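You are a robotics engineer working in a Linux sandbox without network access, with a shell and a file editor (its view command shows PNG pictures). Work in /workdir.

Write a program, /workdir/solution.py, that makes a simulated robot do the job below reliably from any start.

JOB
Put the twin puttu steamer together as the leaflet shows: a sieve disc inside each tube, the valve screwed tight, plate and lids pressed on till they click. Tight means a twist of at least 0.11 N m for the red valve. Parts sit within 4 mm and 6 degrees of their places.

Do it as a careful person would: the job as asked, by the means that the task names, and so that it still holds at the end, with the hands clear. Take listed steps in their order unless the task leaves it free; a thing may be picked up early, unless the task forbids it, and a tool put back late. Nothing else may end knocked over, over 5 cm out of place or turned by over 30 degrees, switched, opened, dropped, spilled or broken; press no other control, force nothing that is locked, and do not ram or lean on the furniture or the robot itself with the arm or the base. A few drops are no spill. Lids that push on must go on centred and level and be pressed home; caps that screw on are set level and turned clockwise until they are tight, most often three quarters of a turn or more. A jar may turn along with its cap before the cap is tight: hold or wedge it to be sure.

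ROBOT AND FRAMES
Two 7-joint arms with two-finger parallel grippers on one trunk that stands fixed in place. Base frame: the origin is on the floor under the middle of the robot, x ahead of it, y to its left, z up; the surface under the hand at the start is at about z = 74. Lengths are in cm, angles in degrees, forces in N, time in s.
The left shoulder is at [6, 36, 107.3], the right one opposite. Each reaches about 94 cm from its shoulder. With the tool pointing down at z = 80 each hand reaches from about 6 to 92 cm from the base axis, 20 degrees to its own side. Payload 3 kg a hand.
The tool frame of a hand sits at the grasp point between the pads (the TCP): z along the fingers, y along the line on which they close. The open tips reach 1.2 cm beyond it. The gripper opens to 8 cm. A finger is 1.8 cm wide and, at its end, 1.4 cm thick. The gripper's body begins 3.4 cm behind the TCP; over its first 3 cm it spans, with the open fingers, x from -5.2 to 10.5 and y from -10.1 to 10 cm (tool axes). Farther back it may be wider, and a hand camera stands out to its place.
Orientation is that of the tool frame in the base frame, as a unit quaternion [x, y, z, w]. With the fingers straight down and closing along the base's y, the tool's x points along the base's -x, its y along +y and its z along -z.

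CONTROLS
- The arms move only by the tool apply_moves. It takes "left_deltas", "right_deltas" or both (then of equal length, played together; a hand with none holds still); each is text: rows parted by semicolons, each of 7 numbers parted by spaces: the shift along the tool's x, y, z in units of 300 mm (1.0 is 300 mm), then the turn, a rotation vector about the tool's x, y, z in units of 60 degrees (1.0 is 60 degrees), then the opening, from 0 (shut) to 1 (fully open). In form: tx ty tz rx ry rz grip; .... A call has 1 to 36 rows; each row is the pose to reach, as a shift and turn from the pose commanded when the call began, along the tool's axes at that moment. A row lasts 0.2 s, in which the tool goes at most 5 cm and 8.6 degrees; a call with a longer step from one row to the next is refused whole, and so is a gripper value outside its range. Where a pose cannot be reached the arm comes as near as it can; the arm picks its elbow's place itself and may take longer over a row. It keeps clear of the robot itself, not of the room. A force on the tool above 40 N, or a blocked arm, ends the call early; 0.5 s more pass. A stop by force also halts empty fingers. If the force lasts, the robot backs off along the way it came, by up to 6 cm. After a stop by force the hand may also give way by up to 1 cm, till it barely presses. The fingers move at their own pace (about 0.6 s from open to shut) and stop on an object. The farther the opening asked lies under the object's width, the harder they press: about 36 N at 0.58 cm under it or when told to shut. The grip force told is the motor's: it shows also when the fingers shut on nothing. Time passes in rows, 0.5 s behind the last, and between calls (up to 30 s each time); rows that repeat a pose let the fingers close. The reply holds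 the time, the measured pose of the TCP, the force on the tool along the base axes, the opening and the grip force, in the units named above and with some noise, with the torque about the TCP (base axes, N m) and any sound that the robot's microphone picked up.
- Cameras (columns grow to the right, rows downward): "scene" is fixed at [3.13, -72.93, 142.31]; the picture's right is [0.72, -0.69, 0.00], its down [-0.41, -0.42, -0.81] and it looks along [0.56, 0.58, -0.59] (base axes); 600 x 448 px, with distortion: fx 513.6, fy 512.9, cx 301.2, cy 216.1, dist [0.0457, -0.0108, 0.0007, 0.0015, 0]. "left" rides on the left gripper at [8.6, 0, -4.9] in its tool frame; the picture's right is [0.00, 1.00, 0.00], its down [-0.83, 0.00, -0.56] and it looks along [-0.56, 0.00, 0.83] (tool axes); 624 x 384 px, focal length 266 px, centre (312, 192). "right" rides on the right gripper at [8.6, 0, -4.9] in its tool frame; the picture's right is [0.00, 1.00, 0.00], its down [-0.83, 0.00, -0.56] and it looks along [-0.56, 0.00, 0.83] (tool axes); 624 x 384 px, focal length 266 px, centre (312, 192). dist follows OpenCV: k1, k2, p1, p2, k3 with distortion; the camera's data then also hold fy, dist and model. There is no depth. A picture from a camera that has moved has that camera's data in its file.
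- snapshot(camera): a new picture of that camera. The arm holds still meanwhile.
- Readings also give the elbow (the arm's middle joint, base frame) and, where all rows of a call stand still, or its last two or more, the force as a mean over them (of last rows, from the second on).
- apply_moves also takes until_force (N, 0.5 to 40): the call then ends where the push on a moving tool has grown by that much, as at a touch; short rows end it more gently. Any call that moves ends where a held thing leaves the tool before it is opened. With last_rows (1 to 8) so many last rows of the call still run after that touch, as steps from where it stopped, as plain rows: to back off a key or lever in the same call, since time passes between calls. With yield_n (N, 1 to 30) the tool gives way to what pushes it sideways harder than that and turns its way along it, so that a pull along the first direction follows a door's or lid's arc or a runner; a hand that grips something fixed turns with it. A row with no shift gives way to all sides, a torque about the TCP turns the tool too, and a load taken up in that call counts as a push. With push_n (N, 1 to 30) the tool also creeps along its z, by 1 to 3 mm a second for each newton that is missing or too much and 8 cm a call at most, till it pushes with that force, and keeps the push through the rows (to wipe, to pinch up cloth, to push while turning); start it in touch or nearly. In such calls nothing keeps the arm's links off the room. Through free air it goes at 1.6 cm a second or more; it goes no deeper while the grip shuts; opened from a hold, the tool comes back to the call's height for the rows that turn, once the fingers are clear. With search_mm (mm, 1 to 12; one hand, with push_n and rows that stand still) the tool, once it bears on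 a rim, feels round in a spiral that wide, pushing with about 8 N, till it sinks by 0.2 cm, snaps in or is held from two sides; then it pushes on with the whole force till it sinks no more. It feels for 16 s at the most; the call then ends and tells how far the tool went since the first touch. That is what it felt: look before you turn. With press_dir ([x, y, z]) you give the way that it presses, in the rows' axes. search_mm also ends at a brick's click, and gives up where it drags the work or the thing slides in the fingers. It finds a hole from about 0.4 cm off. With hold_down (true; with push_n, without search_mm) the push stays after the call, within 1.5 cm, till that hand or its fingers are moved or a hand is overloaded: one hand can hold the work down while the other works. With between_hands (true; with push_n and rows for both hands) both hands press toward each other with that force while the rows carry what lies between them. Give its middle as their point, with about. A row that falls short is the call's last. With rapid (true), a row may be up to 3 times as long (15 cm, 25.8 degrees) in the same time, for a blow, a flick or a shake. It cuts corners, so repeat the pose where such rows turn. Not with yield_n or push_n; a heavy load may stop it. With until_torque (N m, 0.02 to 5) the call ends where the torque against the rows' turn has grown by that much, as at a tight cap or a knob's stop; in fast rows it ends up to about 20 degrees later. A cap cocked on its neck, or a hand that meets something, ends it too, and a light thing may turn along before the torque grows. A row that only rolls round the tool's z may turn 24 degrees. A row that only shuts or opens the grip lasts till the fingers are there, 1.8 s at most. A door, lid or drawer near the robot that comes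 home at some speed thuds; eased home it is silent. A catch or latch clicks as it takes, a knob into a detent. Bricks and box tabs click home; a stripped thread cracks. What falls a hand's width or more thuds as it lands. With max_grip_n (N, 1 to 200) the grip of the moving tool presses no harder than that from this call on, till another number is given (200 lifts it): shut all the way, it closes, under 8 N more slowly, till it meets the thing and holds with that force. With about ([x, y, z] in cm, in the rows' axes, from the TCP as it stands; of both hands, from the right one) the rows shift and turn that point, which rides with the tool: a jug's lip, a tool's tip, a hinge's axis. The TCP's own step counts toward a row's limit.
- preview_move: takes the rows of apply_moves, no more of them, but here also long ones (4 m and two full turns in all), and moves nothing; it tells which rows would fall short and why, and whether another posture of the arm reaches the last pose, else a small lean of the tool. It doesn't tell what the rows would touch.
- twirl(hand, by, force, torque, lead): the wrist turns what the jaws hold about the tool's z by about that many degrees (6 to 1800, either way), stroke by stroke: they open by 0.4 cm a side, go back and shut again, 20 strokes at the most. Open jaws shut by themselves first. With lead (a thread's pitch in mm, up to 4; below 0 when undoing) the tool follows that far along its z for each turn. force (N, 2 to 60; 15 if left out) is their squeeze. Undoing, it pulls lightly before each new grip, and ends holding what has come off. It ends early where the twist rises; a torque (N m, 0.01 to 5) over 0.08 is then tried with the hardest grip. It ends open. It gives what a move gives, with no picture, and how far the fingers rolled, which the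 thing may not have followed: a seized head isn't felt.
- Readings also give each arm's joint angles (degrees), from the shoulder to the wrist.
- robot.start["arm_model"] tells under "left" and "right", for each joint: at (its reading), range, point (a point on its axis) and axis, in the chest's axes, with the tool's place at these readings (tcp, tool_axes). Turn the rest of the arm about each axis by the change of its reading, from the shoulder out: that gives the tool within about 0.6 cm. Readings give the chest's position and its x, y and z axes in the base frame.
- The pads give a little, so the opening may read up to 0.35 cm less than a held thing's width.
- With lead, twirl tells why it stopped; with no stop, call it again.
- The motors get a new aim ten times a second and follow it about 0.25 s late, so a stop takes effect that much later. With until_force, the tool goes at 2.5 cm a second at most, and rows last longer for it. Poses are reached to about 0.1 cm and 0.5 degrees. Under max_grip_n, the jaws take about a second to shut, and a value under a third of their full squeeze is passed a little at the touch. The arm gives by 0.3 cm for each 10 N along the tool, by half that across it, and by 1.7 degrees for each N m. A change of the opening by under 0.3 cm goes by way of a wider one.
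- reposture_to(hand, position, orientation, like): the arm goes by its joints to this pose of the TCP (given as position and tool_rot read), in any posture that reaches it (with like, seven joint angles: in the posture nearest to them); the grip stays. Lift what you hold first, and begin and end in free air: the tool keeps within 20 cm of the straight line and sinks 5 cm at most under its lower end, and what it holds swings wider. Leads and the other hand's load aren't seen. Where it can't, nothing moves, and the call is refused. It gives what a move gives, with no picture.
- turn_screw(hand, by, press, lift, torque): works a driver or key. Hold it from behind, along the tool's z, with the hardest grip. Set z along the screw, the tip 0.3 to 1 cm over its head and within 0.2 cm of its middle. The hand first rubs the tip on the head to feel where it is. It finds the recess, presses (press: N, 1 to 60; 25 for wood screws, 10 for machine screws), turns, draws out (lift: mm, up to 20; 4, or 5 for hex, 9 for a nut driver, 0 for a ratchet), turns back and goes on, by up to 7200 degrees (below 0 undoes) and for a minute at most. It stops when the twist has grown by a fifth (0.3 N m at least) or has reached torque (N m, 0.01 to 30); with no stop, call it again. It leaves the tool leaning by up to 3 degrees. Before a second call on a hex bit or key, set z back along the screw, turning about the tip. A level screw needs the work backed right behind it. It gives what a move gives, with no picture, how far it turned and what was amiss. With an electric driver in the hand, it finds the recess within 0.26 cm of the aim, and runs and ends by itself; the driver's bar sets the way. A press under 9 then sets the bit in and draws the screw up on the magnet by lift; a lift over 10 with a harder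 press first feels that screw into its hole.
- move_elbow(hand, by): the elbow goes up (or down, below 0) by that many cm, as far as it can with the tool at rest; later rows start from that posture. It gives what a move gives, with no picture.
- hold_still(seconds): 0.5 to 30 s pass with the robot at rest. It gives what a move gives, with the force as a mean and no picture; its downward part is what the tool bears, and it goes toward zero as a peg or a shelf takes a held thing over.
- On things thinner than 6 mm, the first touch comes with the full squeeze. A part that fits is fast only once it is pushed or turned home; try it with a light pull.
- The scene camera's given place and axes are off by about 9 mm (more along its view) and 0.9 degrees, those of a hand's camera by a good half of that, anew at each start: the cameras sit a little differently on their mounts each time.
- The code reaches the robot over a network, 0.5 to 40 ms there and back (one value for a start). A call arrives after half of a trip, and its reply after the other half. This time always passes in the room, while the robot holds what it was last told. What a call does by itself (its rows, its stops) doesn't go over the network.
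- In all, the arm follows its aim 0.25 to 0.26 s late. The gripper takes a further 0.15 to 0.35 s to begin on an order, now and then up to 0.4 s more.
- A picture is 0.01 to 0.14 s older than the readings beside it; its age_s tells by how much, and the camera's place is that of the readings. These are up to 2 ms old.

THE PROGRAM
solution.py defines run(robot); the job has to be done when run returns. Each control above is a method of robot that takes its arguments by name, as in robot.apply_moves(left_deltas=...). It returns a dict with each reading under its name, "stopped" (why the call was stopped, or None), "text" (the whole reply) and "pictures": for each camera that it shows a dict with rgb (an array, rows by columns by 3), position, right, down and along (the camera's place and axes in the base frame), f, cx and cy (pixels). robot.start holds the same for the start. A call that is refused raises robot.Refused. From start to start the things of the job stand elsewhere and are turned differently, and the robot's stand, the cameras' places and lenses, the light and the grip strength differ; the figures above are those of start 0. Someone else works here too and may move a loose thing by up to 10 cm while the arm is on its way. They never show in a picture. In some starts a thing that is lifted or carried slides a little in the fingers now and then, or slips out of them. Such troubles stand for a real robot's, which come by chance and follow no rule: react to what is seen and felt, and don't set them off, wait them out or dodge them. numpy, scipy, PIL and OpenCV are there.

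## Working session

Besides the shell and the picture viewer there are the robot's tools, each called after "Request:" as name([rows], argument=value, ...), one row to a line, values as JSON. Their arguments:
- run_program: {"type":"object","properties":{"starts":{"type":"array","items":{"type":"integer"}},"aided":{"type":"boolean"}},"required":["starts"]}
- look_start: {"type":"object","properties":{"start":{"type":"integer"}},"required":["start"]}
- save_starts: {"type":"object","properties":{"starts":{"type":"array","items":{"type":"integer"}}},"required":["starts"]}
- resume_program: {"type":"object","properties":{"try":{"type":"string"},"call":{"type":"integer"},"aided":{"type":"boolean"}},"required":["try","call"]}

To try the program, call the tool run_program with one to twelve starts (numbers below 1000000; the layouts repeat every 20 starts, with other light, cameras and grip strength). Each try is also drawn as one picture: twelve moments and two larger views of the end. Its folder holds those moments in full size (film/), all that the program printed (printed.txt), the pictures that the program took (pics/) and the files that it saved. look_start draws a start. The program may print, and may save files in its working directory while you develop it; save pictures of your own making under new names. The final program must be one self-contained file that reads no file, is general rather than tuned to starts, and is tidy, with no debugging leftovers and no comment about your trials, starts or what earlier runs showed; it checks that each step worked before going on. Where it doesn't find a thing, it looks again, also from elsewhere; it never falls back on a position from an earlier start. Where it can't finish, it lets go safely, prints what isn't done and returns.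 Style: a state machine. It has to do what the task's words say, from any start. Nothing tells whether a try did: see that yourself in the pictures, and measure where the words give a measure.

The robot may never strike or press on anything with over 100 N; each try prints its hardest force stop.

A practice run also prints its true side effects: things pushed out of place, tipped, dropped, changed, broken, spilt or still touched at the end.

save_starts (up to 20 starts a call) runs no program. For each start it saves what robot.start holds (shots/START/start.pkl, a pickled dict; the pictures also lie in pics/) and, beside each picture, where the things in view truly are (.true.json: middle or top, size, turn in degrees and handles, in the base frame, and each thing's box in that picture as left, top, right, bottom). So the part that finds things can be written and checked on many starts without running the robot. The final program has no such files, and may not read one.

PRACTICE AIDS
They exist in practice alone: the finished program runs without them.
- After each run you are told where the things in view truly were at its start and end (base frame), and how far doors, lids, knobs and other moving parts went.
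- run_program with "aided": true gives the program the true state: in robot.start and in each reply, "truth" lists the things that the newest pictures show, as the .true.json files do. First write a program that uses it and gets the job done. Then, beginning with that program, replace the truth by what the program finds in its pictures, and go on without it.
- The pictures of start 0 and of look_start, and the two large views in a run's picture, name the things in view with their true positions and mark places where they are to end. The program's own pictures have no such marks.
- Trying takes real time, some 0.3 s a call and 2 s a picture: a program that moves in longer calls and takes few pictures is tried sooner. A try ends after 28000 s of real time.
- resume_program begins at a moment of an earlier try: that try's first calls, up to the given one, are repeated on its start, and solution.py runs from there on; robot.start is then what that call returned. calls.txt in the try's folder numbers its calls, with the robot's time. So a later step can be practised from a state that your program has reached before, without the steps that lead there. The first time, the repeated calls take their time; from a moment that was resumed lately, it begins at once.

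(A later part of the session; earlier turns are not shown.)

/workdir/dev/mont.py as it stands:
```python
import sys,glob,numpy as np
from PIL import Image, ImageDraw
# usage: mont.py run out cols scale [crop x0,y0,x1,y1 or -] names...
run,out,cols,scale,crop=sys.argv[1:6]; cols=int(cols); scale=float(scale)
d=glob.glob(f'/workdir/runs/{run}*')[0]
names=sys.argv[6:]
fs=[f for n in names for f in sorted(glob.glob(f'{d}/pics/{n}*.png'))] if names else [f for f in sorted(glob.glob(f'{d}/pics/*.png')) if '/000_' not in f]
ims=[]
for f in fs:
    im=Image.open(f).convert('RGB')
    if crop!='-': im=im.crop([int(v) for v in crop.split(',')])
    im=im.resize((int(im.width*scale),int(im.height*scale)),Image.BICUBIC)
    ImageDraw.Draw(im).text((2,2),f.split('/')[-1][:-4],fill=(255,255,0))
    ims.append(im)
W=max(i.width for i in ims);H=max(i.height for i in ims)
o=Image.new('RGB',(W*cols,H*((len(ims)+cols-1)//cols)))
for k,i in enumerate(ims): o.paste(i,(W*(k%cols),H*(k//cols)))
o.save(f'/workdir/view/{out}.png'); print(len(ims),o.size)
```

View /workdir/view/m5.png

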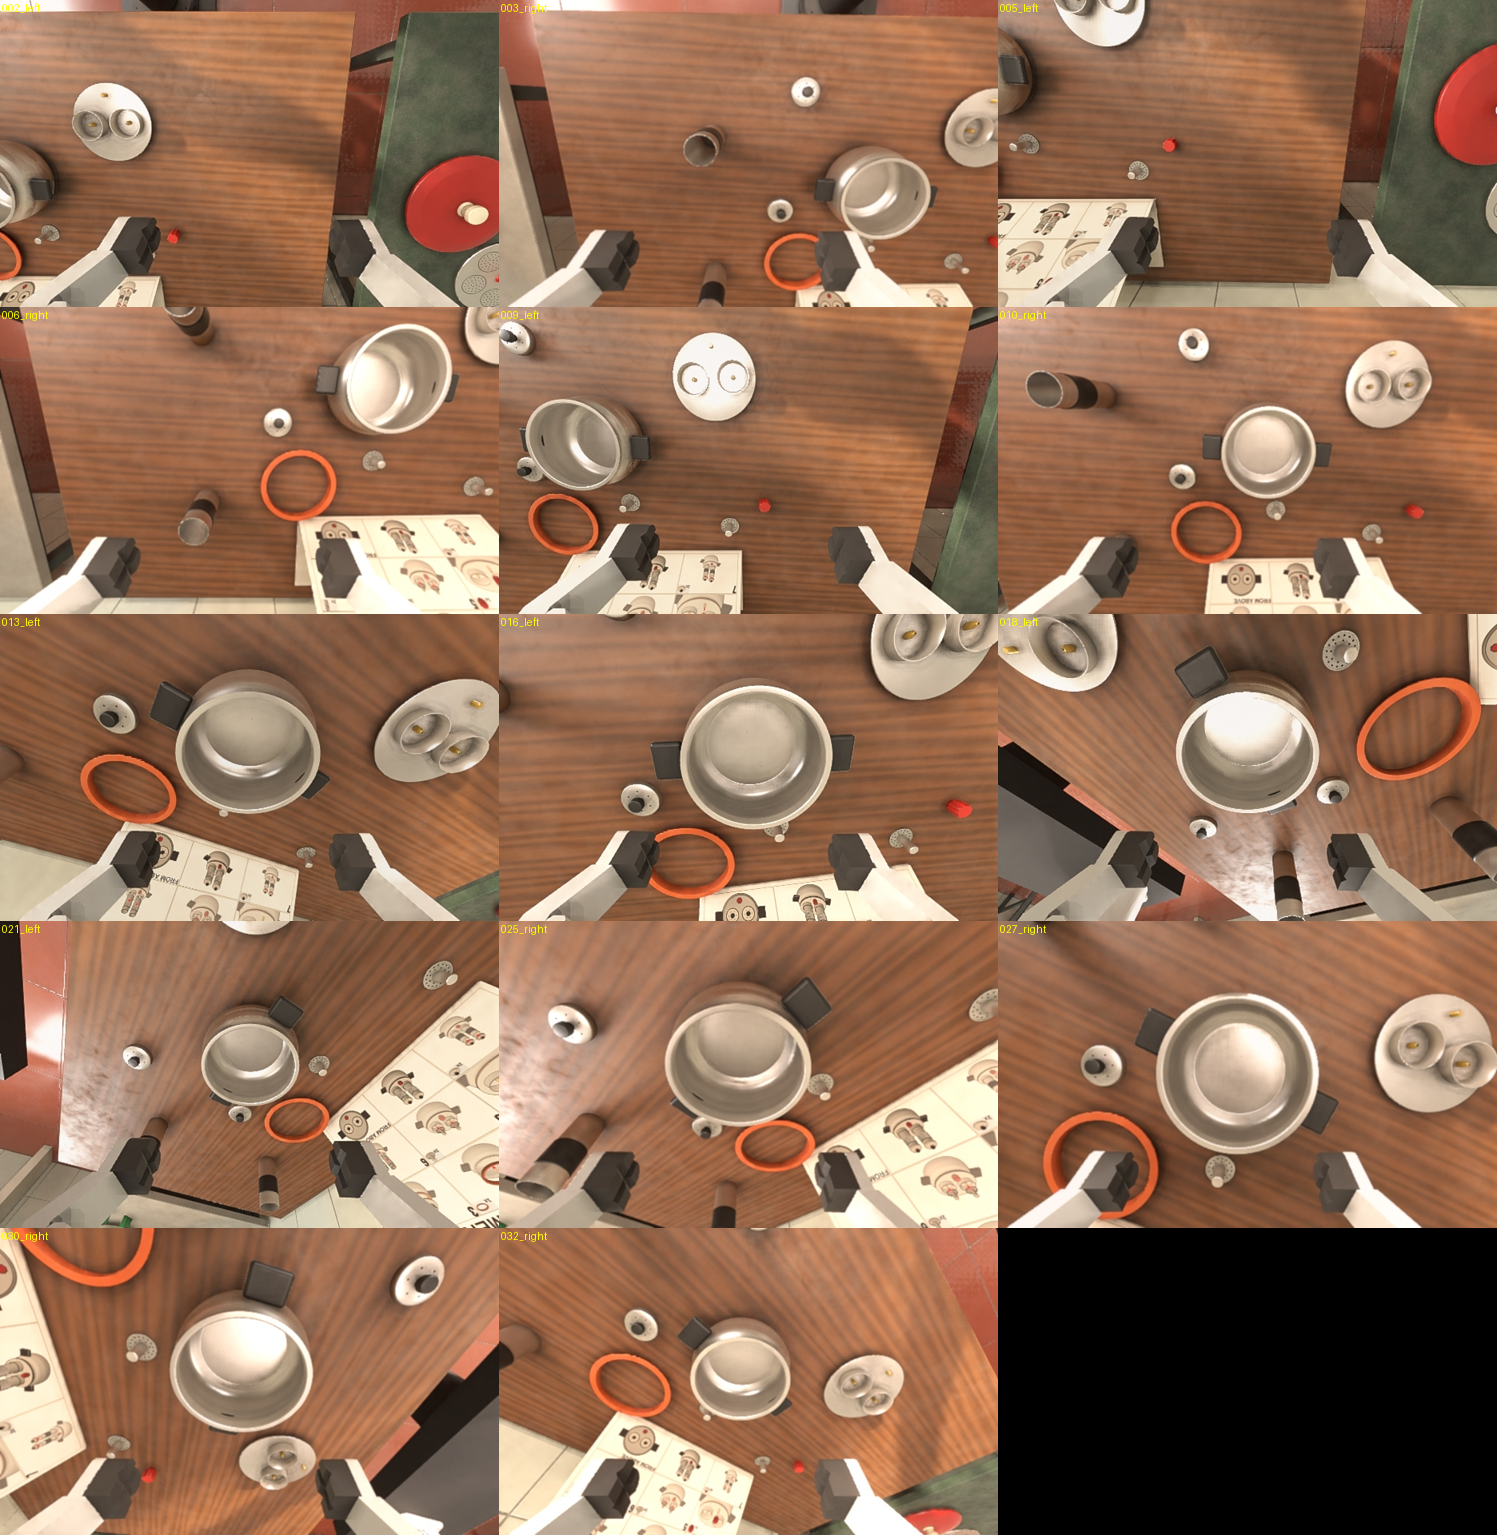

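```bash
cd /workdir; ls runs/014_start0/pics | tail -8; python3 - <<'E'
import pickle
from PIL import Image
log=pickle.load(open('runs/014_start0/log.pkl','rb'))
h=[l for l in log if l['tag']=='hand']
o=Image.new('RGB',(624*2*1,384*2*3//1))
o=Image.new('RGB',(936*2,576*2))
for k,l in enumerate(h): o.paste(Image.fromarray(l['pic']['rgb']).resize((936,576),Image.BICUBIC),(936*(k%2),576*(k//2)))
o.save('view/hand.png')
print(h[0]['pic'].keys())
import pprint
s=pickle.load(open('shots/0/start.pkl','rb'))
pprint.pprint(s['arm_model'],width=200)
print([k for k in s])
print({k:v for k,v in s['pictures']['left'].items() if k!='rgb'})
E
```

```text
032_right.json
032_right.png
035_right.json
035_right.png
037_right.json
037_right.png
040_right.json
040_right.png
dict_keys(['position', 'right', 'down', 'along', 'f', 'cx', 'cy', 'age_s', 'rgb'])
{'left': {'at': [2.41, -5.89, -0.38, 117.82, -0.04, 68.06, 2.04],
          'axis': [[0.0, 0.0, -1.0], [0.0421, 0.9991, 0.0], [0.1025, -0.0043, -0.9947], [0.0355, 0.9994, -0.0007], [-0.927, 0.0332, 0.3735], [0.0358, 0.9994, 0.0], [-0.0001, 0.0, 1.0]],
          'point': [[6.0, 36.0, 0.0], [6.0, 36.0, 0.0], [2.76, 36.14, 31.43], [10.96, 35.85, 32.28], [49.64, 34.47, 25.59], [49.64, 34.47, 25.59], [58.44, 34.15, 14.89]],
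          'range': [[-164.0, 164.0], [-99.0, 99.0], [-164.0, 164.0], [6.0, 174.0], [-164.0, 164.0], [-33.0, 179.0], [-209.0, 119.0]],
          'slides': [False, False, False, False, False, False, False],
          'tcp': [58.44, 34.15, 4.89],
          'tool_axes': [[-1.0, 0.0002, -0.0001], [0.0002, 1.0, 0.0], [0.0001, 0.0, -1.0]]},
 'right': {'at': [11.61, 4.81, 5.11, 110.69, -0.47, 64.51, 16.92],
           'axis': [[0.0, 0.0, 1.0], [-0.2012, 0.9795, 0.0], [0.0821, 0.0169, 0.9965], [-0.2874, 0.9578, 0.0075], [0.8637, 0.2625, -0.4302], [-0.2908, 0.9568, 0.0], [0.0, 0.0, -1.0]],
           'point': [[6.0, -36.0, 0.0], [6.0, -36.0, 0.0], [8.6, -35.47, 31.49], [16.47, -33.1, 30.8], [53.05, -22.05, 21.73], [53.05, -22.05, 21.73], [61.47, -19.49, 11.03]],
           'range': [[-164.0, 164.0], [-99.0, 99.0], [-164.0, 164.0], [6.0, 174.0], [-164.0, 164.0], [-33.0, 179.0], [-209.0, 119.0]],
           'slides': [False, False, False, False, False, False, False],
           'tcp': [61.47, -19.49, 1.03],
           'tool_axes': [[-1.0, 0.0002, 0.0], [0.0002, 1.0, 0.0], [0.0, 0.0, -1.0]]}}
['stopped', 'text', 'time', 'left_position', 'left_tool_rot', 'left_contact_force', 'left_torque', 'left_gripper_width', 'left_gripper_force', 'left_joint angles', 'left_elbow', 'right_position', 'right_tool_rot', 'right_contact_force', 'right_torque', 'right_gripper_width', 'right_gripper_force', 'right_joint angles', 'right_elbow', 'chest position', 'chest axes', 'pictures', 'arm_model']
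{'position': array([ 49.81,  34.11, 117.03]), 'right': array([8.e-04, 1.e+00, 7.e-04]), 'down': array([ 0.8272, -0.0011,  0.5619]), 'along': array([ 5.619e-01,  2.000e-04, -8.272e-01]), 'f': 266.2, 'cx': 312.0, 'cy': 192.0, 'age_s': 0.048}
```

View /workdir/view/hand.png

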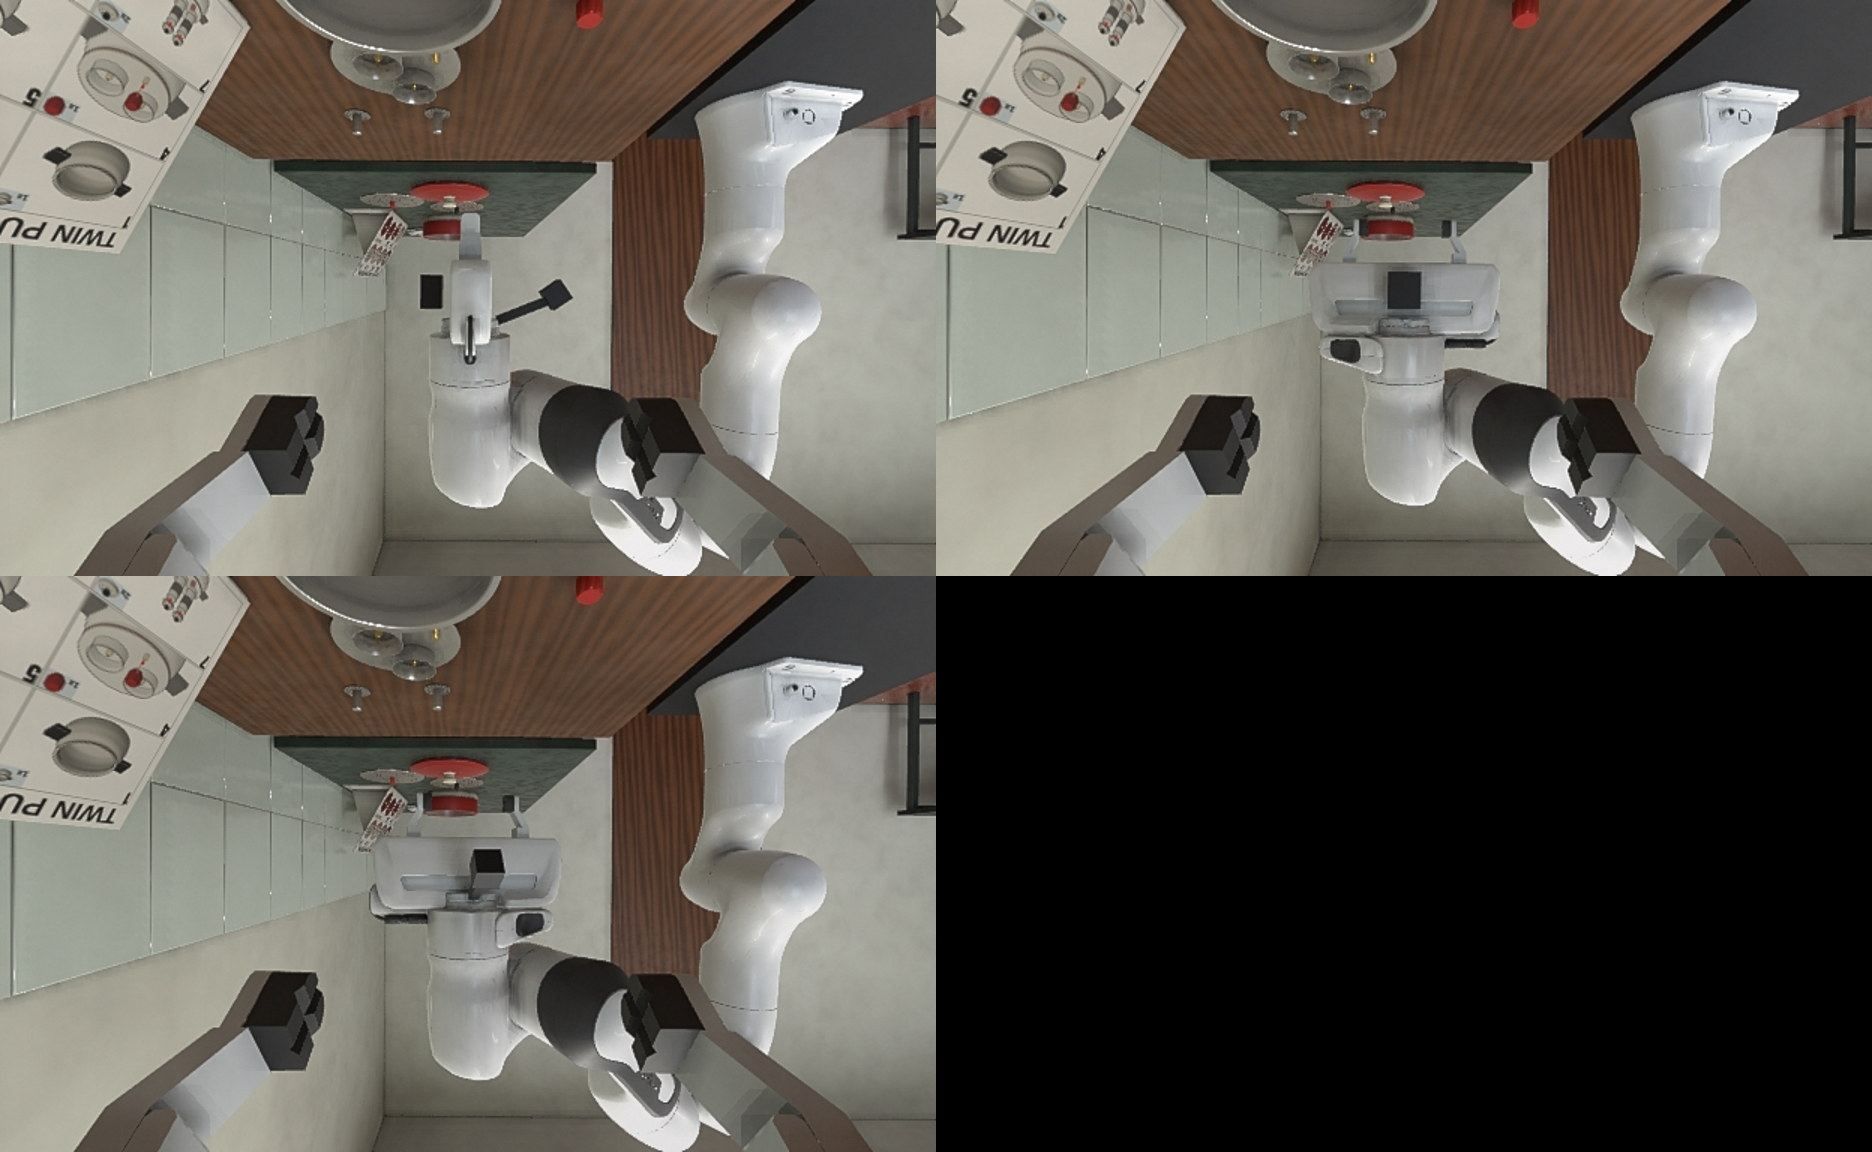

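```bash
cd /workdir; python3 - <<'E'
import pickle,glob,json,numpy as np
for s in range(20):
    d=pickle.load(open(f'shots/{s}/start.pkl','rb'))
    T={}
    for f in glob.glob(f'shots/{s}/pics/*.true.json'):
        x=json.load(open(f))
        for t in (x if isinstance(x,list) else x.get('things',x)): T[(t['name'],tuple(t['centre']))]=t
    o=' '.join('%s(%.0f,%.0f%s)'%({'puttu pot':'POT','orange gasket':'G','sieve disc':'s','puttu tube':'T','socket plate':'P','red valve':'V','tube lid':'l','leaflet':'LF'}.get(t['name'],t['name']),*t['centre'][:2],',%d'%t['yaw'] if t['name'] in('puttu pot','socket plate','leaflet') else '') for t in sorted(T.values(),key=lambda t:t['name']))
    print(s,[ (round(d['pictures'][c]['f']),'dist' in d['pictures'][c],d['pictures'][c]['rgb'].shape[:2]) for c in('left','right')][0],o)
E
ls runs/003_start0/pics/*.png runs/004_start0/pics/*.png runs/005_start0/pics/*.png runs/011_start0/pics/*.png runs/013_start0/pics/*.png| grep -v 000_ | sed 's#runs/##;s#_start0/pics/#:#;s#.png##' | tr '\n' ' '; python3 dev/mont.py 003 m3 3 1.6 130,40,500,330
```

```text
0 (266, False, (384, 624)) LF(87,-6,-90) G(70,-28) POT(58,-4,176) T(50,-23) T(68,-48) V(40,10) s(72,39) s(58,38) P(61,21,-63) l(50,-36) l(53,-52)
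1 (266, False, (384, 624)) LF(92,-11,-90) G(58,-34) POT(66,-4,-175) T(55,-48) T(43,-56) V(70,9) s(30,14) s(56,24) P(39,-5,90) l(34,-26) l(64,-54)
2 (266, False, (384, 624)) G(74,-25) POT(43,-10,36) T(64,4) T(68,-46) V(82,32) s(76,-11) s(62,38) P(65,20,88) l(42,-39) l(53,-33)
3 (266, False, (384, 624)) G(79,-14) POT(70,12,79) T(64,-17) T(76,-28) V(68,33) s(51,21) s(84,44) P(53,39,-170) l(51,-24) l(52,-34)
4 (266, False, (384, 624)) G(73,-24) POT(64,-0,178) T(41,-4) T(58,-23) V(54,39) s(83,25) s(42,6) P(61,23,163) l(70,-40) l(53,-39)
5 (266, False, (384, 624)) G(83,-26) POT(62,-13,87) T(52,-46) T(86,-46) V(77,22) s(77,-10) s(83,14) P(49,11,-87) l(42,-27) l(69,-31)
6 (266, False, (384, 624)) G(77,-33) POT(69,-7,-98) T(53,-18) T(77,-49) V(65,11) s(66,23) s(74,11) P(46,5,-119) l(36,-38) l(61,-28)
7 (266, False, (384, 624)) G(74,-21) POT(54,3,-17) T(72,-35) T(58,-31) V(48,18) s(72,2) s(71,30) P(86,37,-16) l(47,-38) l(51,-17)
8 (266, False, (384, 624)) G(80,-29) POT(61,-7,-16) T(65,-27) T(46,-27) V(50,27) s(80,26) s(77,15) P(62,15,-90) l(63,-60) l(72,-44)
9 (266, False, (384, 624)) LF(88,-11,-83) G(73,-35) POT(61,-4,178) T(40,-4) T(46,-21) V(51,36) s(74,39) s(82,18) P(50,18,-109) l(51,-48)
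10 (266, False, (384, 624)) LF(92,-4,-91) G(74,-25) POT(60,0,-90) T(56,-19) T(35,-13) V(35,37) s(74,9) s(84,23) P(53,28,-5) l(37,-29) l(49,-33)
11 (266, False, (384, 624)) G(75,-24) POT(56,8,-175) T(64,-8) T(53,-21) V(72,24) s(83,22) s(81,3) P(68,45,44) l(60,-43) l(78,-42)
12 (266, False, (384, 624)) LF(94,-12,-84) G(79,-36) POT(70,-4,92) T(53,-8) T(42,-24) V(64,32) s(44,9) s(81,23) P(64,19,-87) l(48,-38) l(64,-31)
13 (266, False, (384, 624)) LF(88,0,-92) G(67,-33) POT(65,-2,-94) T(43,-2) T(63,-57) V(44,5) s(50,19) s(68,18) P(54,35,-47) l(41,-42) l(43,-24)
14 (266, False, (384, 624)) G(70,-23) POT(53,10,167) T(53,-12) T(76,-50) V(69,29) s(58,34) s(68,-8) P(45,34,93) l(47,-48) l(62,-40)
15 (266, False, (384, 624)) G(72,-31) POT(60,0,-90) T(40,4) T(39,-12) V(68,20) s(78,33) s(55,39) P(49,22,-88) l(56,-23) l(54,-41)
16 (266, False, (384, 624)) LF(91,-6,-90) G(73,-27) POT(64,-6,0) T(38,2) T(55,-24) V(71,32) s(71,16) s(36,39) P(51,18,21) l(58,-33) l(45,-32)
17 (266, False, (384, 624)) G(75,-24) POT(45,-6,79) T(50,-28) T(73,1) V(72,31) s(63,-10) s(71,17) P(39,20,84) l(54,-44) l(69,-39)
18 (266, False, (384, 624)) LF(93,-2,-90) G(69,-31) POT(44,-5,142) T(66,-11) T(48,-31) V(62,36) s(41,16) s(70,4) P(57,20,-90) l(42,-42) l(52,-45)
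19 (266, False, (384, 624)) G(87,-24) POT(54,9,-135) T(53,-32) T(76,0) V(69,34) s(63,56) s(77,25) P(56,35,-86) l(69,-26) l(52,-17)
003:006_left 003:010_left 003:015_left 003:020_left 003:025_left 003:030_left 003:036_right 003:040_right 003:045_right 003:050_right 003:055_right 003:059_right 004:010_left 004:013_left 004:022_right 004:025_right 004:046_left 004:049_left 004:057_right 004:061_right 004:082_left 004:084_left 004:092_right 004:096_right 004:119_right 004:121_right 004:130_left 004:133_left 004:152_right 004:155_right 004:163_left 004:166_left 004:185_right 004:187_right 004:195_left 004:198_left 005:016_right 005:018_right 005:020_right 005:022_right 005:035_left 005:041_left 005:043_left 005:046_left 005:048_left 005:050_left 005:053_left 005:056_left 005:057_left 005:058_left 011:092_left 011:093_left 011:106_right 011:110_right 011:112_scene 011:113_left 013:200_right 013:206_right 013:220_right 013:225_right 013:239_right 013:250_right 013:264_right 013:274_right 013:276_right 12 (1776, 1856)
```

View /workdir/view/m3.png

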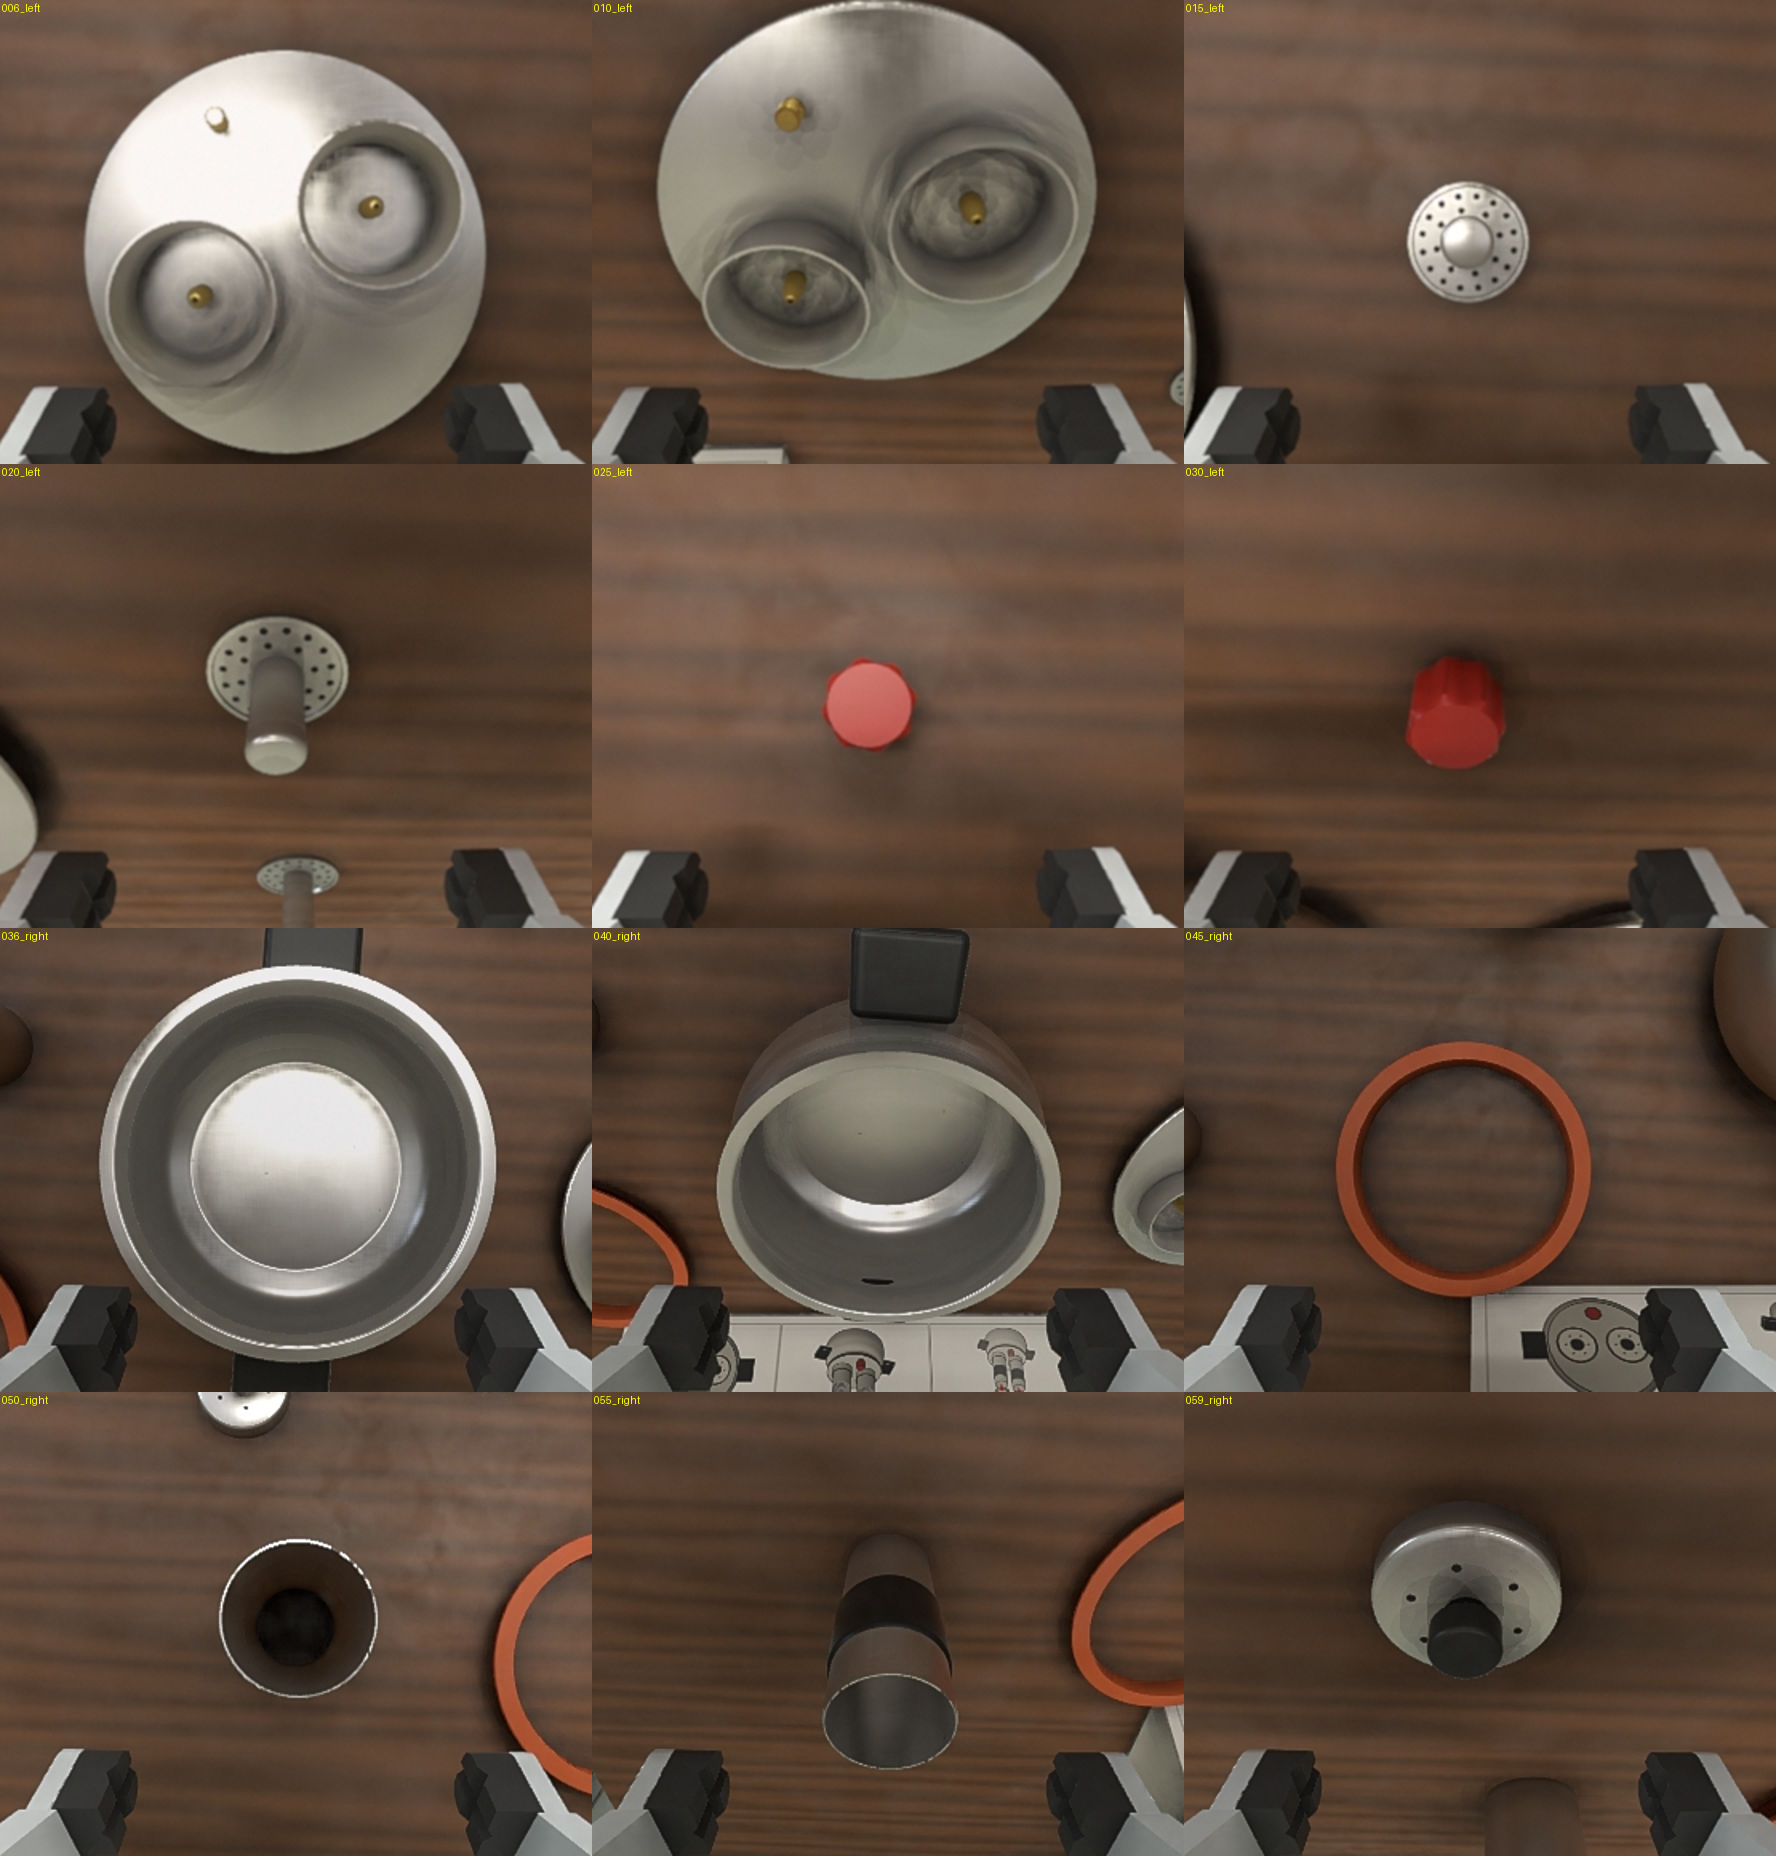

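```bash
cd /workdir; python3 - <<'E'
from PIL import Image, ImageDraw
fs="004:013_left 004:025_right 004:049_left 004:061_right 004:084_left 004:096_right 005:016_right 005:035_left 011:092_left 011:106_right 013:200_right 013:206_right 013:220_right 013:239_right 013:250_right 013:264_right 013:274_right 013:276_right".split()
o=Image.new('RGB',(624*3,384*6))
for k,f in enumerate(fs):
    r,n=f.split(':'); im=Image.open(f'runs/{r}_start0/pics/{n}.png').convert('RGB'); ImageDraw.Draw(im).text((2,2),f,fill=(255,255,0)); o.paste(im,(624*(k%3),384*(k//3)))
o.resize((1560,1920),Image.LANCZOS).save('view/m.png')
E
```

```text
(no output)
```

View /workdir/view/m.png

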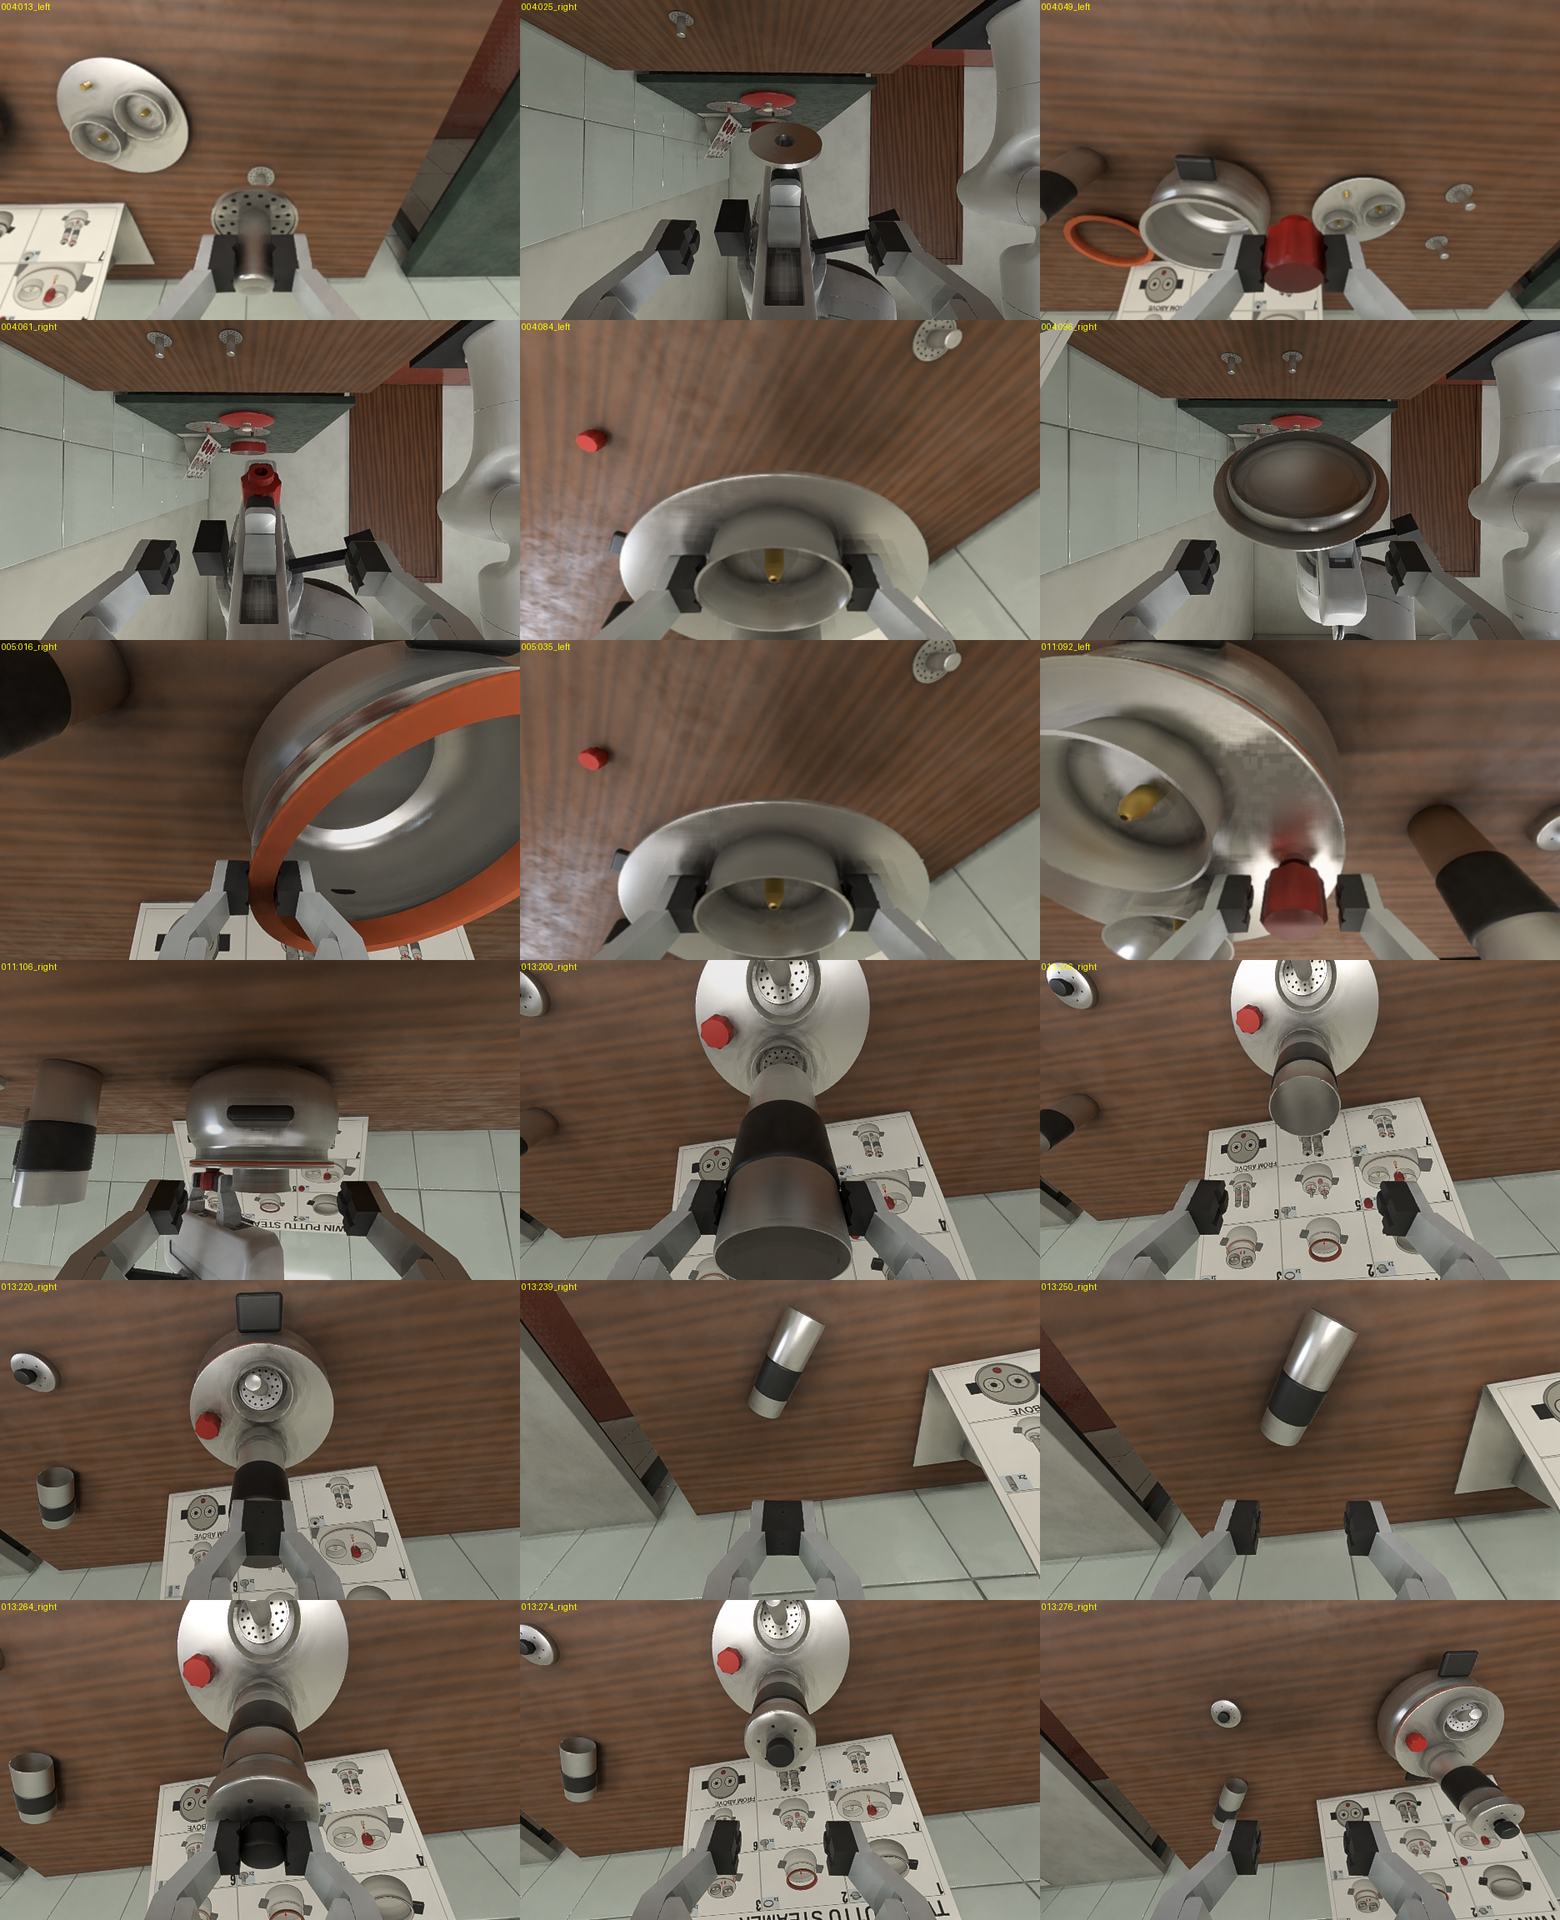

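```bash
cd /workdir; df -h . | tail -1; du -sh runs; cat dev/aid.py; cat dev/e9.py | head -70; tail -5 runs/013_start0/calls.txt | cut -c1-200; grep -h -o "stop [^{]*" runs/0*/printed.txt | sed 's/[0-9.]\+/N/g' | sort | uniq -c | sort -rn | head -20
```

```text
/dev/vda        252G  1.8G   80G   3% /
316M	runs
class Aid:
    def __init__(s, robot):
        s.b = Bot(robot); s.b.verbose = False; s.robot = robot
        s.L, s.R = s.b.L, s.b.Rr
        s.T = robot.start.get('truth', [])
    def truth(s, name, cam=None):
        if cam: s.b.snap(cam); s.T = s.b.last['truth']
        return [t for t in s.T if t['name'] == name]
    def say(s, a, tag):
        r = s.b.last
        extra = [l for l in r['text'].split('\n') if not l.startswith(('left', 'right', 'chest', 'time', 'stopped'))]
        print('%-10s t=%.1f W=%.0f' % (tag, r['time'], time.time() % 10000), a.name, a.p, 'F', a.F, 'T', a.T, 'w', a.w, (r['stopped'] or '')[:90], extra, {k: v for k, v in r.items() if not k.startswith(('left', 'right', 'chest', 'text', 'pictures', 'truth', 'stopped', 'time'))})
    def goto(s, a, p, R=None, n=2, **k):
        R = a.R if R is None else R
        a.move(p, R, hold=2, **k)
        for i in range(n):
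            e = np.asarray(p) - a.p
            if np.linalg.norm(e) < 0.03: break
            a.move(p, R, hold=1)
        print('   goto err', np.round(a.p - p, 2), np.round(Rot.from_matrix(a.R @ R.T).as_rotvec(degrees=True), 2))
    def pick(s, a, p, yaw, g, h=98):
        a.move([a.p[0], a.p[1], max(h, a.p[2])])
        a.move([p[0], p[1], h], down(yaw), grip=g)
        s.goto(a, np.array(p) + [0, 0, 2.5], down(yaw), n=0); s.goto(a, np.array(p, float), down(yaw))
        a.setgrip(0); s.say(a, 'gripped')
        a.move([p[0], p[1], h])
    def over(s, a, p, yaw, h=98):
        a.move([p[0], p[1], h], down(yaw))
        s.goto(a, np.array(p, float), down(yaw))
    def lower(s, a, d, f=4):
        a.rel([0, 0, -d], until_force=f, step=.2); s.say(a, 'lowered')
    def push(s, a, f, n=8, **k):
        a.rows([[0] * 6 + [a.grip]] * n, push_n=f, **k); s.say(a, 'push %g' % f)
    def show(s, a, name):
        print('   truth', [(t['centre'], t['yaw'], t['tilt'], t['foot_top_z']) for t in s.truth(name, a.name)])
def uv(yaw):
    y = np.radians(yaw); return np.array([np.cos(y), np.sin(y), 0]), np.array([-np.sin(y), np.cos(y), 0])
def st(s, a, tag, *names):
    T = s.b.last['truth']
    g = lambda n: [(t['centre'], t['yaw'], t['tilt']) for t in T if t['name'] == n]
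    x = a.R[:, 0]
    print(tag, 'yaw %.1f' % np.degrees(np.arctan2(-x[1], -x[0])), a.p, 'F', a.F, 'T', a.T, a.w, *[g(n) for n in names], s.b.last.get('heard'), (s.b.last['stopped'] or '')[:60], 'W%.0f t%.1f' % (time.time() % 10000, s.b.last['time']))
def roll(a, deg, step, hold=0, dz=0, **k):
    n = int(np.ceil(abs(deg) / step))
    rows = [[0, 0, dz * i / n / 30, 0, 0, deg * i / n / 60, a.grip] for i in range(1, n + 1)]
    a.rows(rows + rows[-1:] * hold, **k)
def run(robot):
    s = Aid(robot); L, R = s.L, s.R
    S = lambda t: st(s, L, t, 'red valve', 'puttu pot')
    L.grip = .46
    L.snap(); S('start')
    roll(L, -225, 22, 1); S('back')
    L.setgrip(0)
    roll(L, 240, 20, 1, dz=.067); S('fast')
    L.setgrip(.45); roll(L, -240, 22, 1); S('back')
    d = uv(171)[0]; H = np.array([58.1, -3.7, 80.0]) + d * 11.2
    Rh = rotv([0, 0, -9]) @ rotv([0, -45, 0]) @ down(0)
    pre = H - Rh[:, 2] * 8
    R.move([38, -20, 100], Rh, grip=.9); s.say(R, 'via'); print(R.q)
    dd = R.R.T @ (pre - R.p)
    s.goto(R, pre, Rh); s.say(R, 'pre'); print(R.q)
    s.goto(R, H, Rh); s.say(R, 'at'); print(R.q)
    R.setgrip(0, max_grip_n=15); s.say(R, 'hold'); S("held")
    L.setgrip(0); S('grip')
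    roll(L, 190, 6, 3, dz=.05, until_torque=.1); S('torque')
    for i in range(22):
        roll(L, 2.5, 2.5, 4); S('step')
        if s.b.last.get('heard') or L.T[2] > .9: break
    L.setgrip(.45); S('open')
    s.say(R, 'holder')
    R.setgrip(.9, max_grip_n=200); R.move(pre); R.move([38, -20, 100]); R.move([45, -35, 105], down(0))
    L.move(L.p + [0, 0, 10]); L.snap(); S('end')
    for n, (xy) in enumerate([(57.6, 38.2), (71.7, 38.9)]):
        pl = s.truth('socket plate')[0]; u, v = uv(pl['yaw']); C = np.array(pl['centre']) * [1, 1, 0] + u * 3.85 * (1 - 2 * n)
        s.pick(L, [xy[0], xy[1], 77.3], 0, .5)
        s.over(L, C + [0, 0, 90.3], 0); L.snap()
        s.lower(L, 4, 3); s.show(L, 'sieve disc')
        L.setgrip(.35); L.move(L.p + [0, 0, 10]); s.show(L, 'sieve disc')
    L.move([50, 35, 110])
234 386.8 s apply_moves
235 387.7 s apply_moves
236 387.7 s snapshot
237 389.7 s apply_moves
238 389.7 s snapshot
     10 stop None 
```

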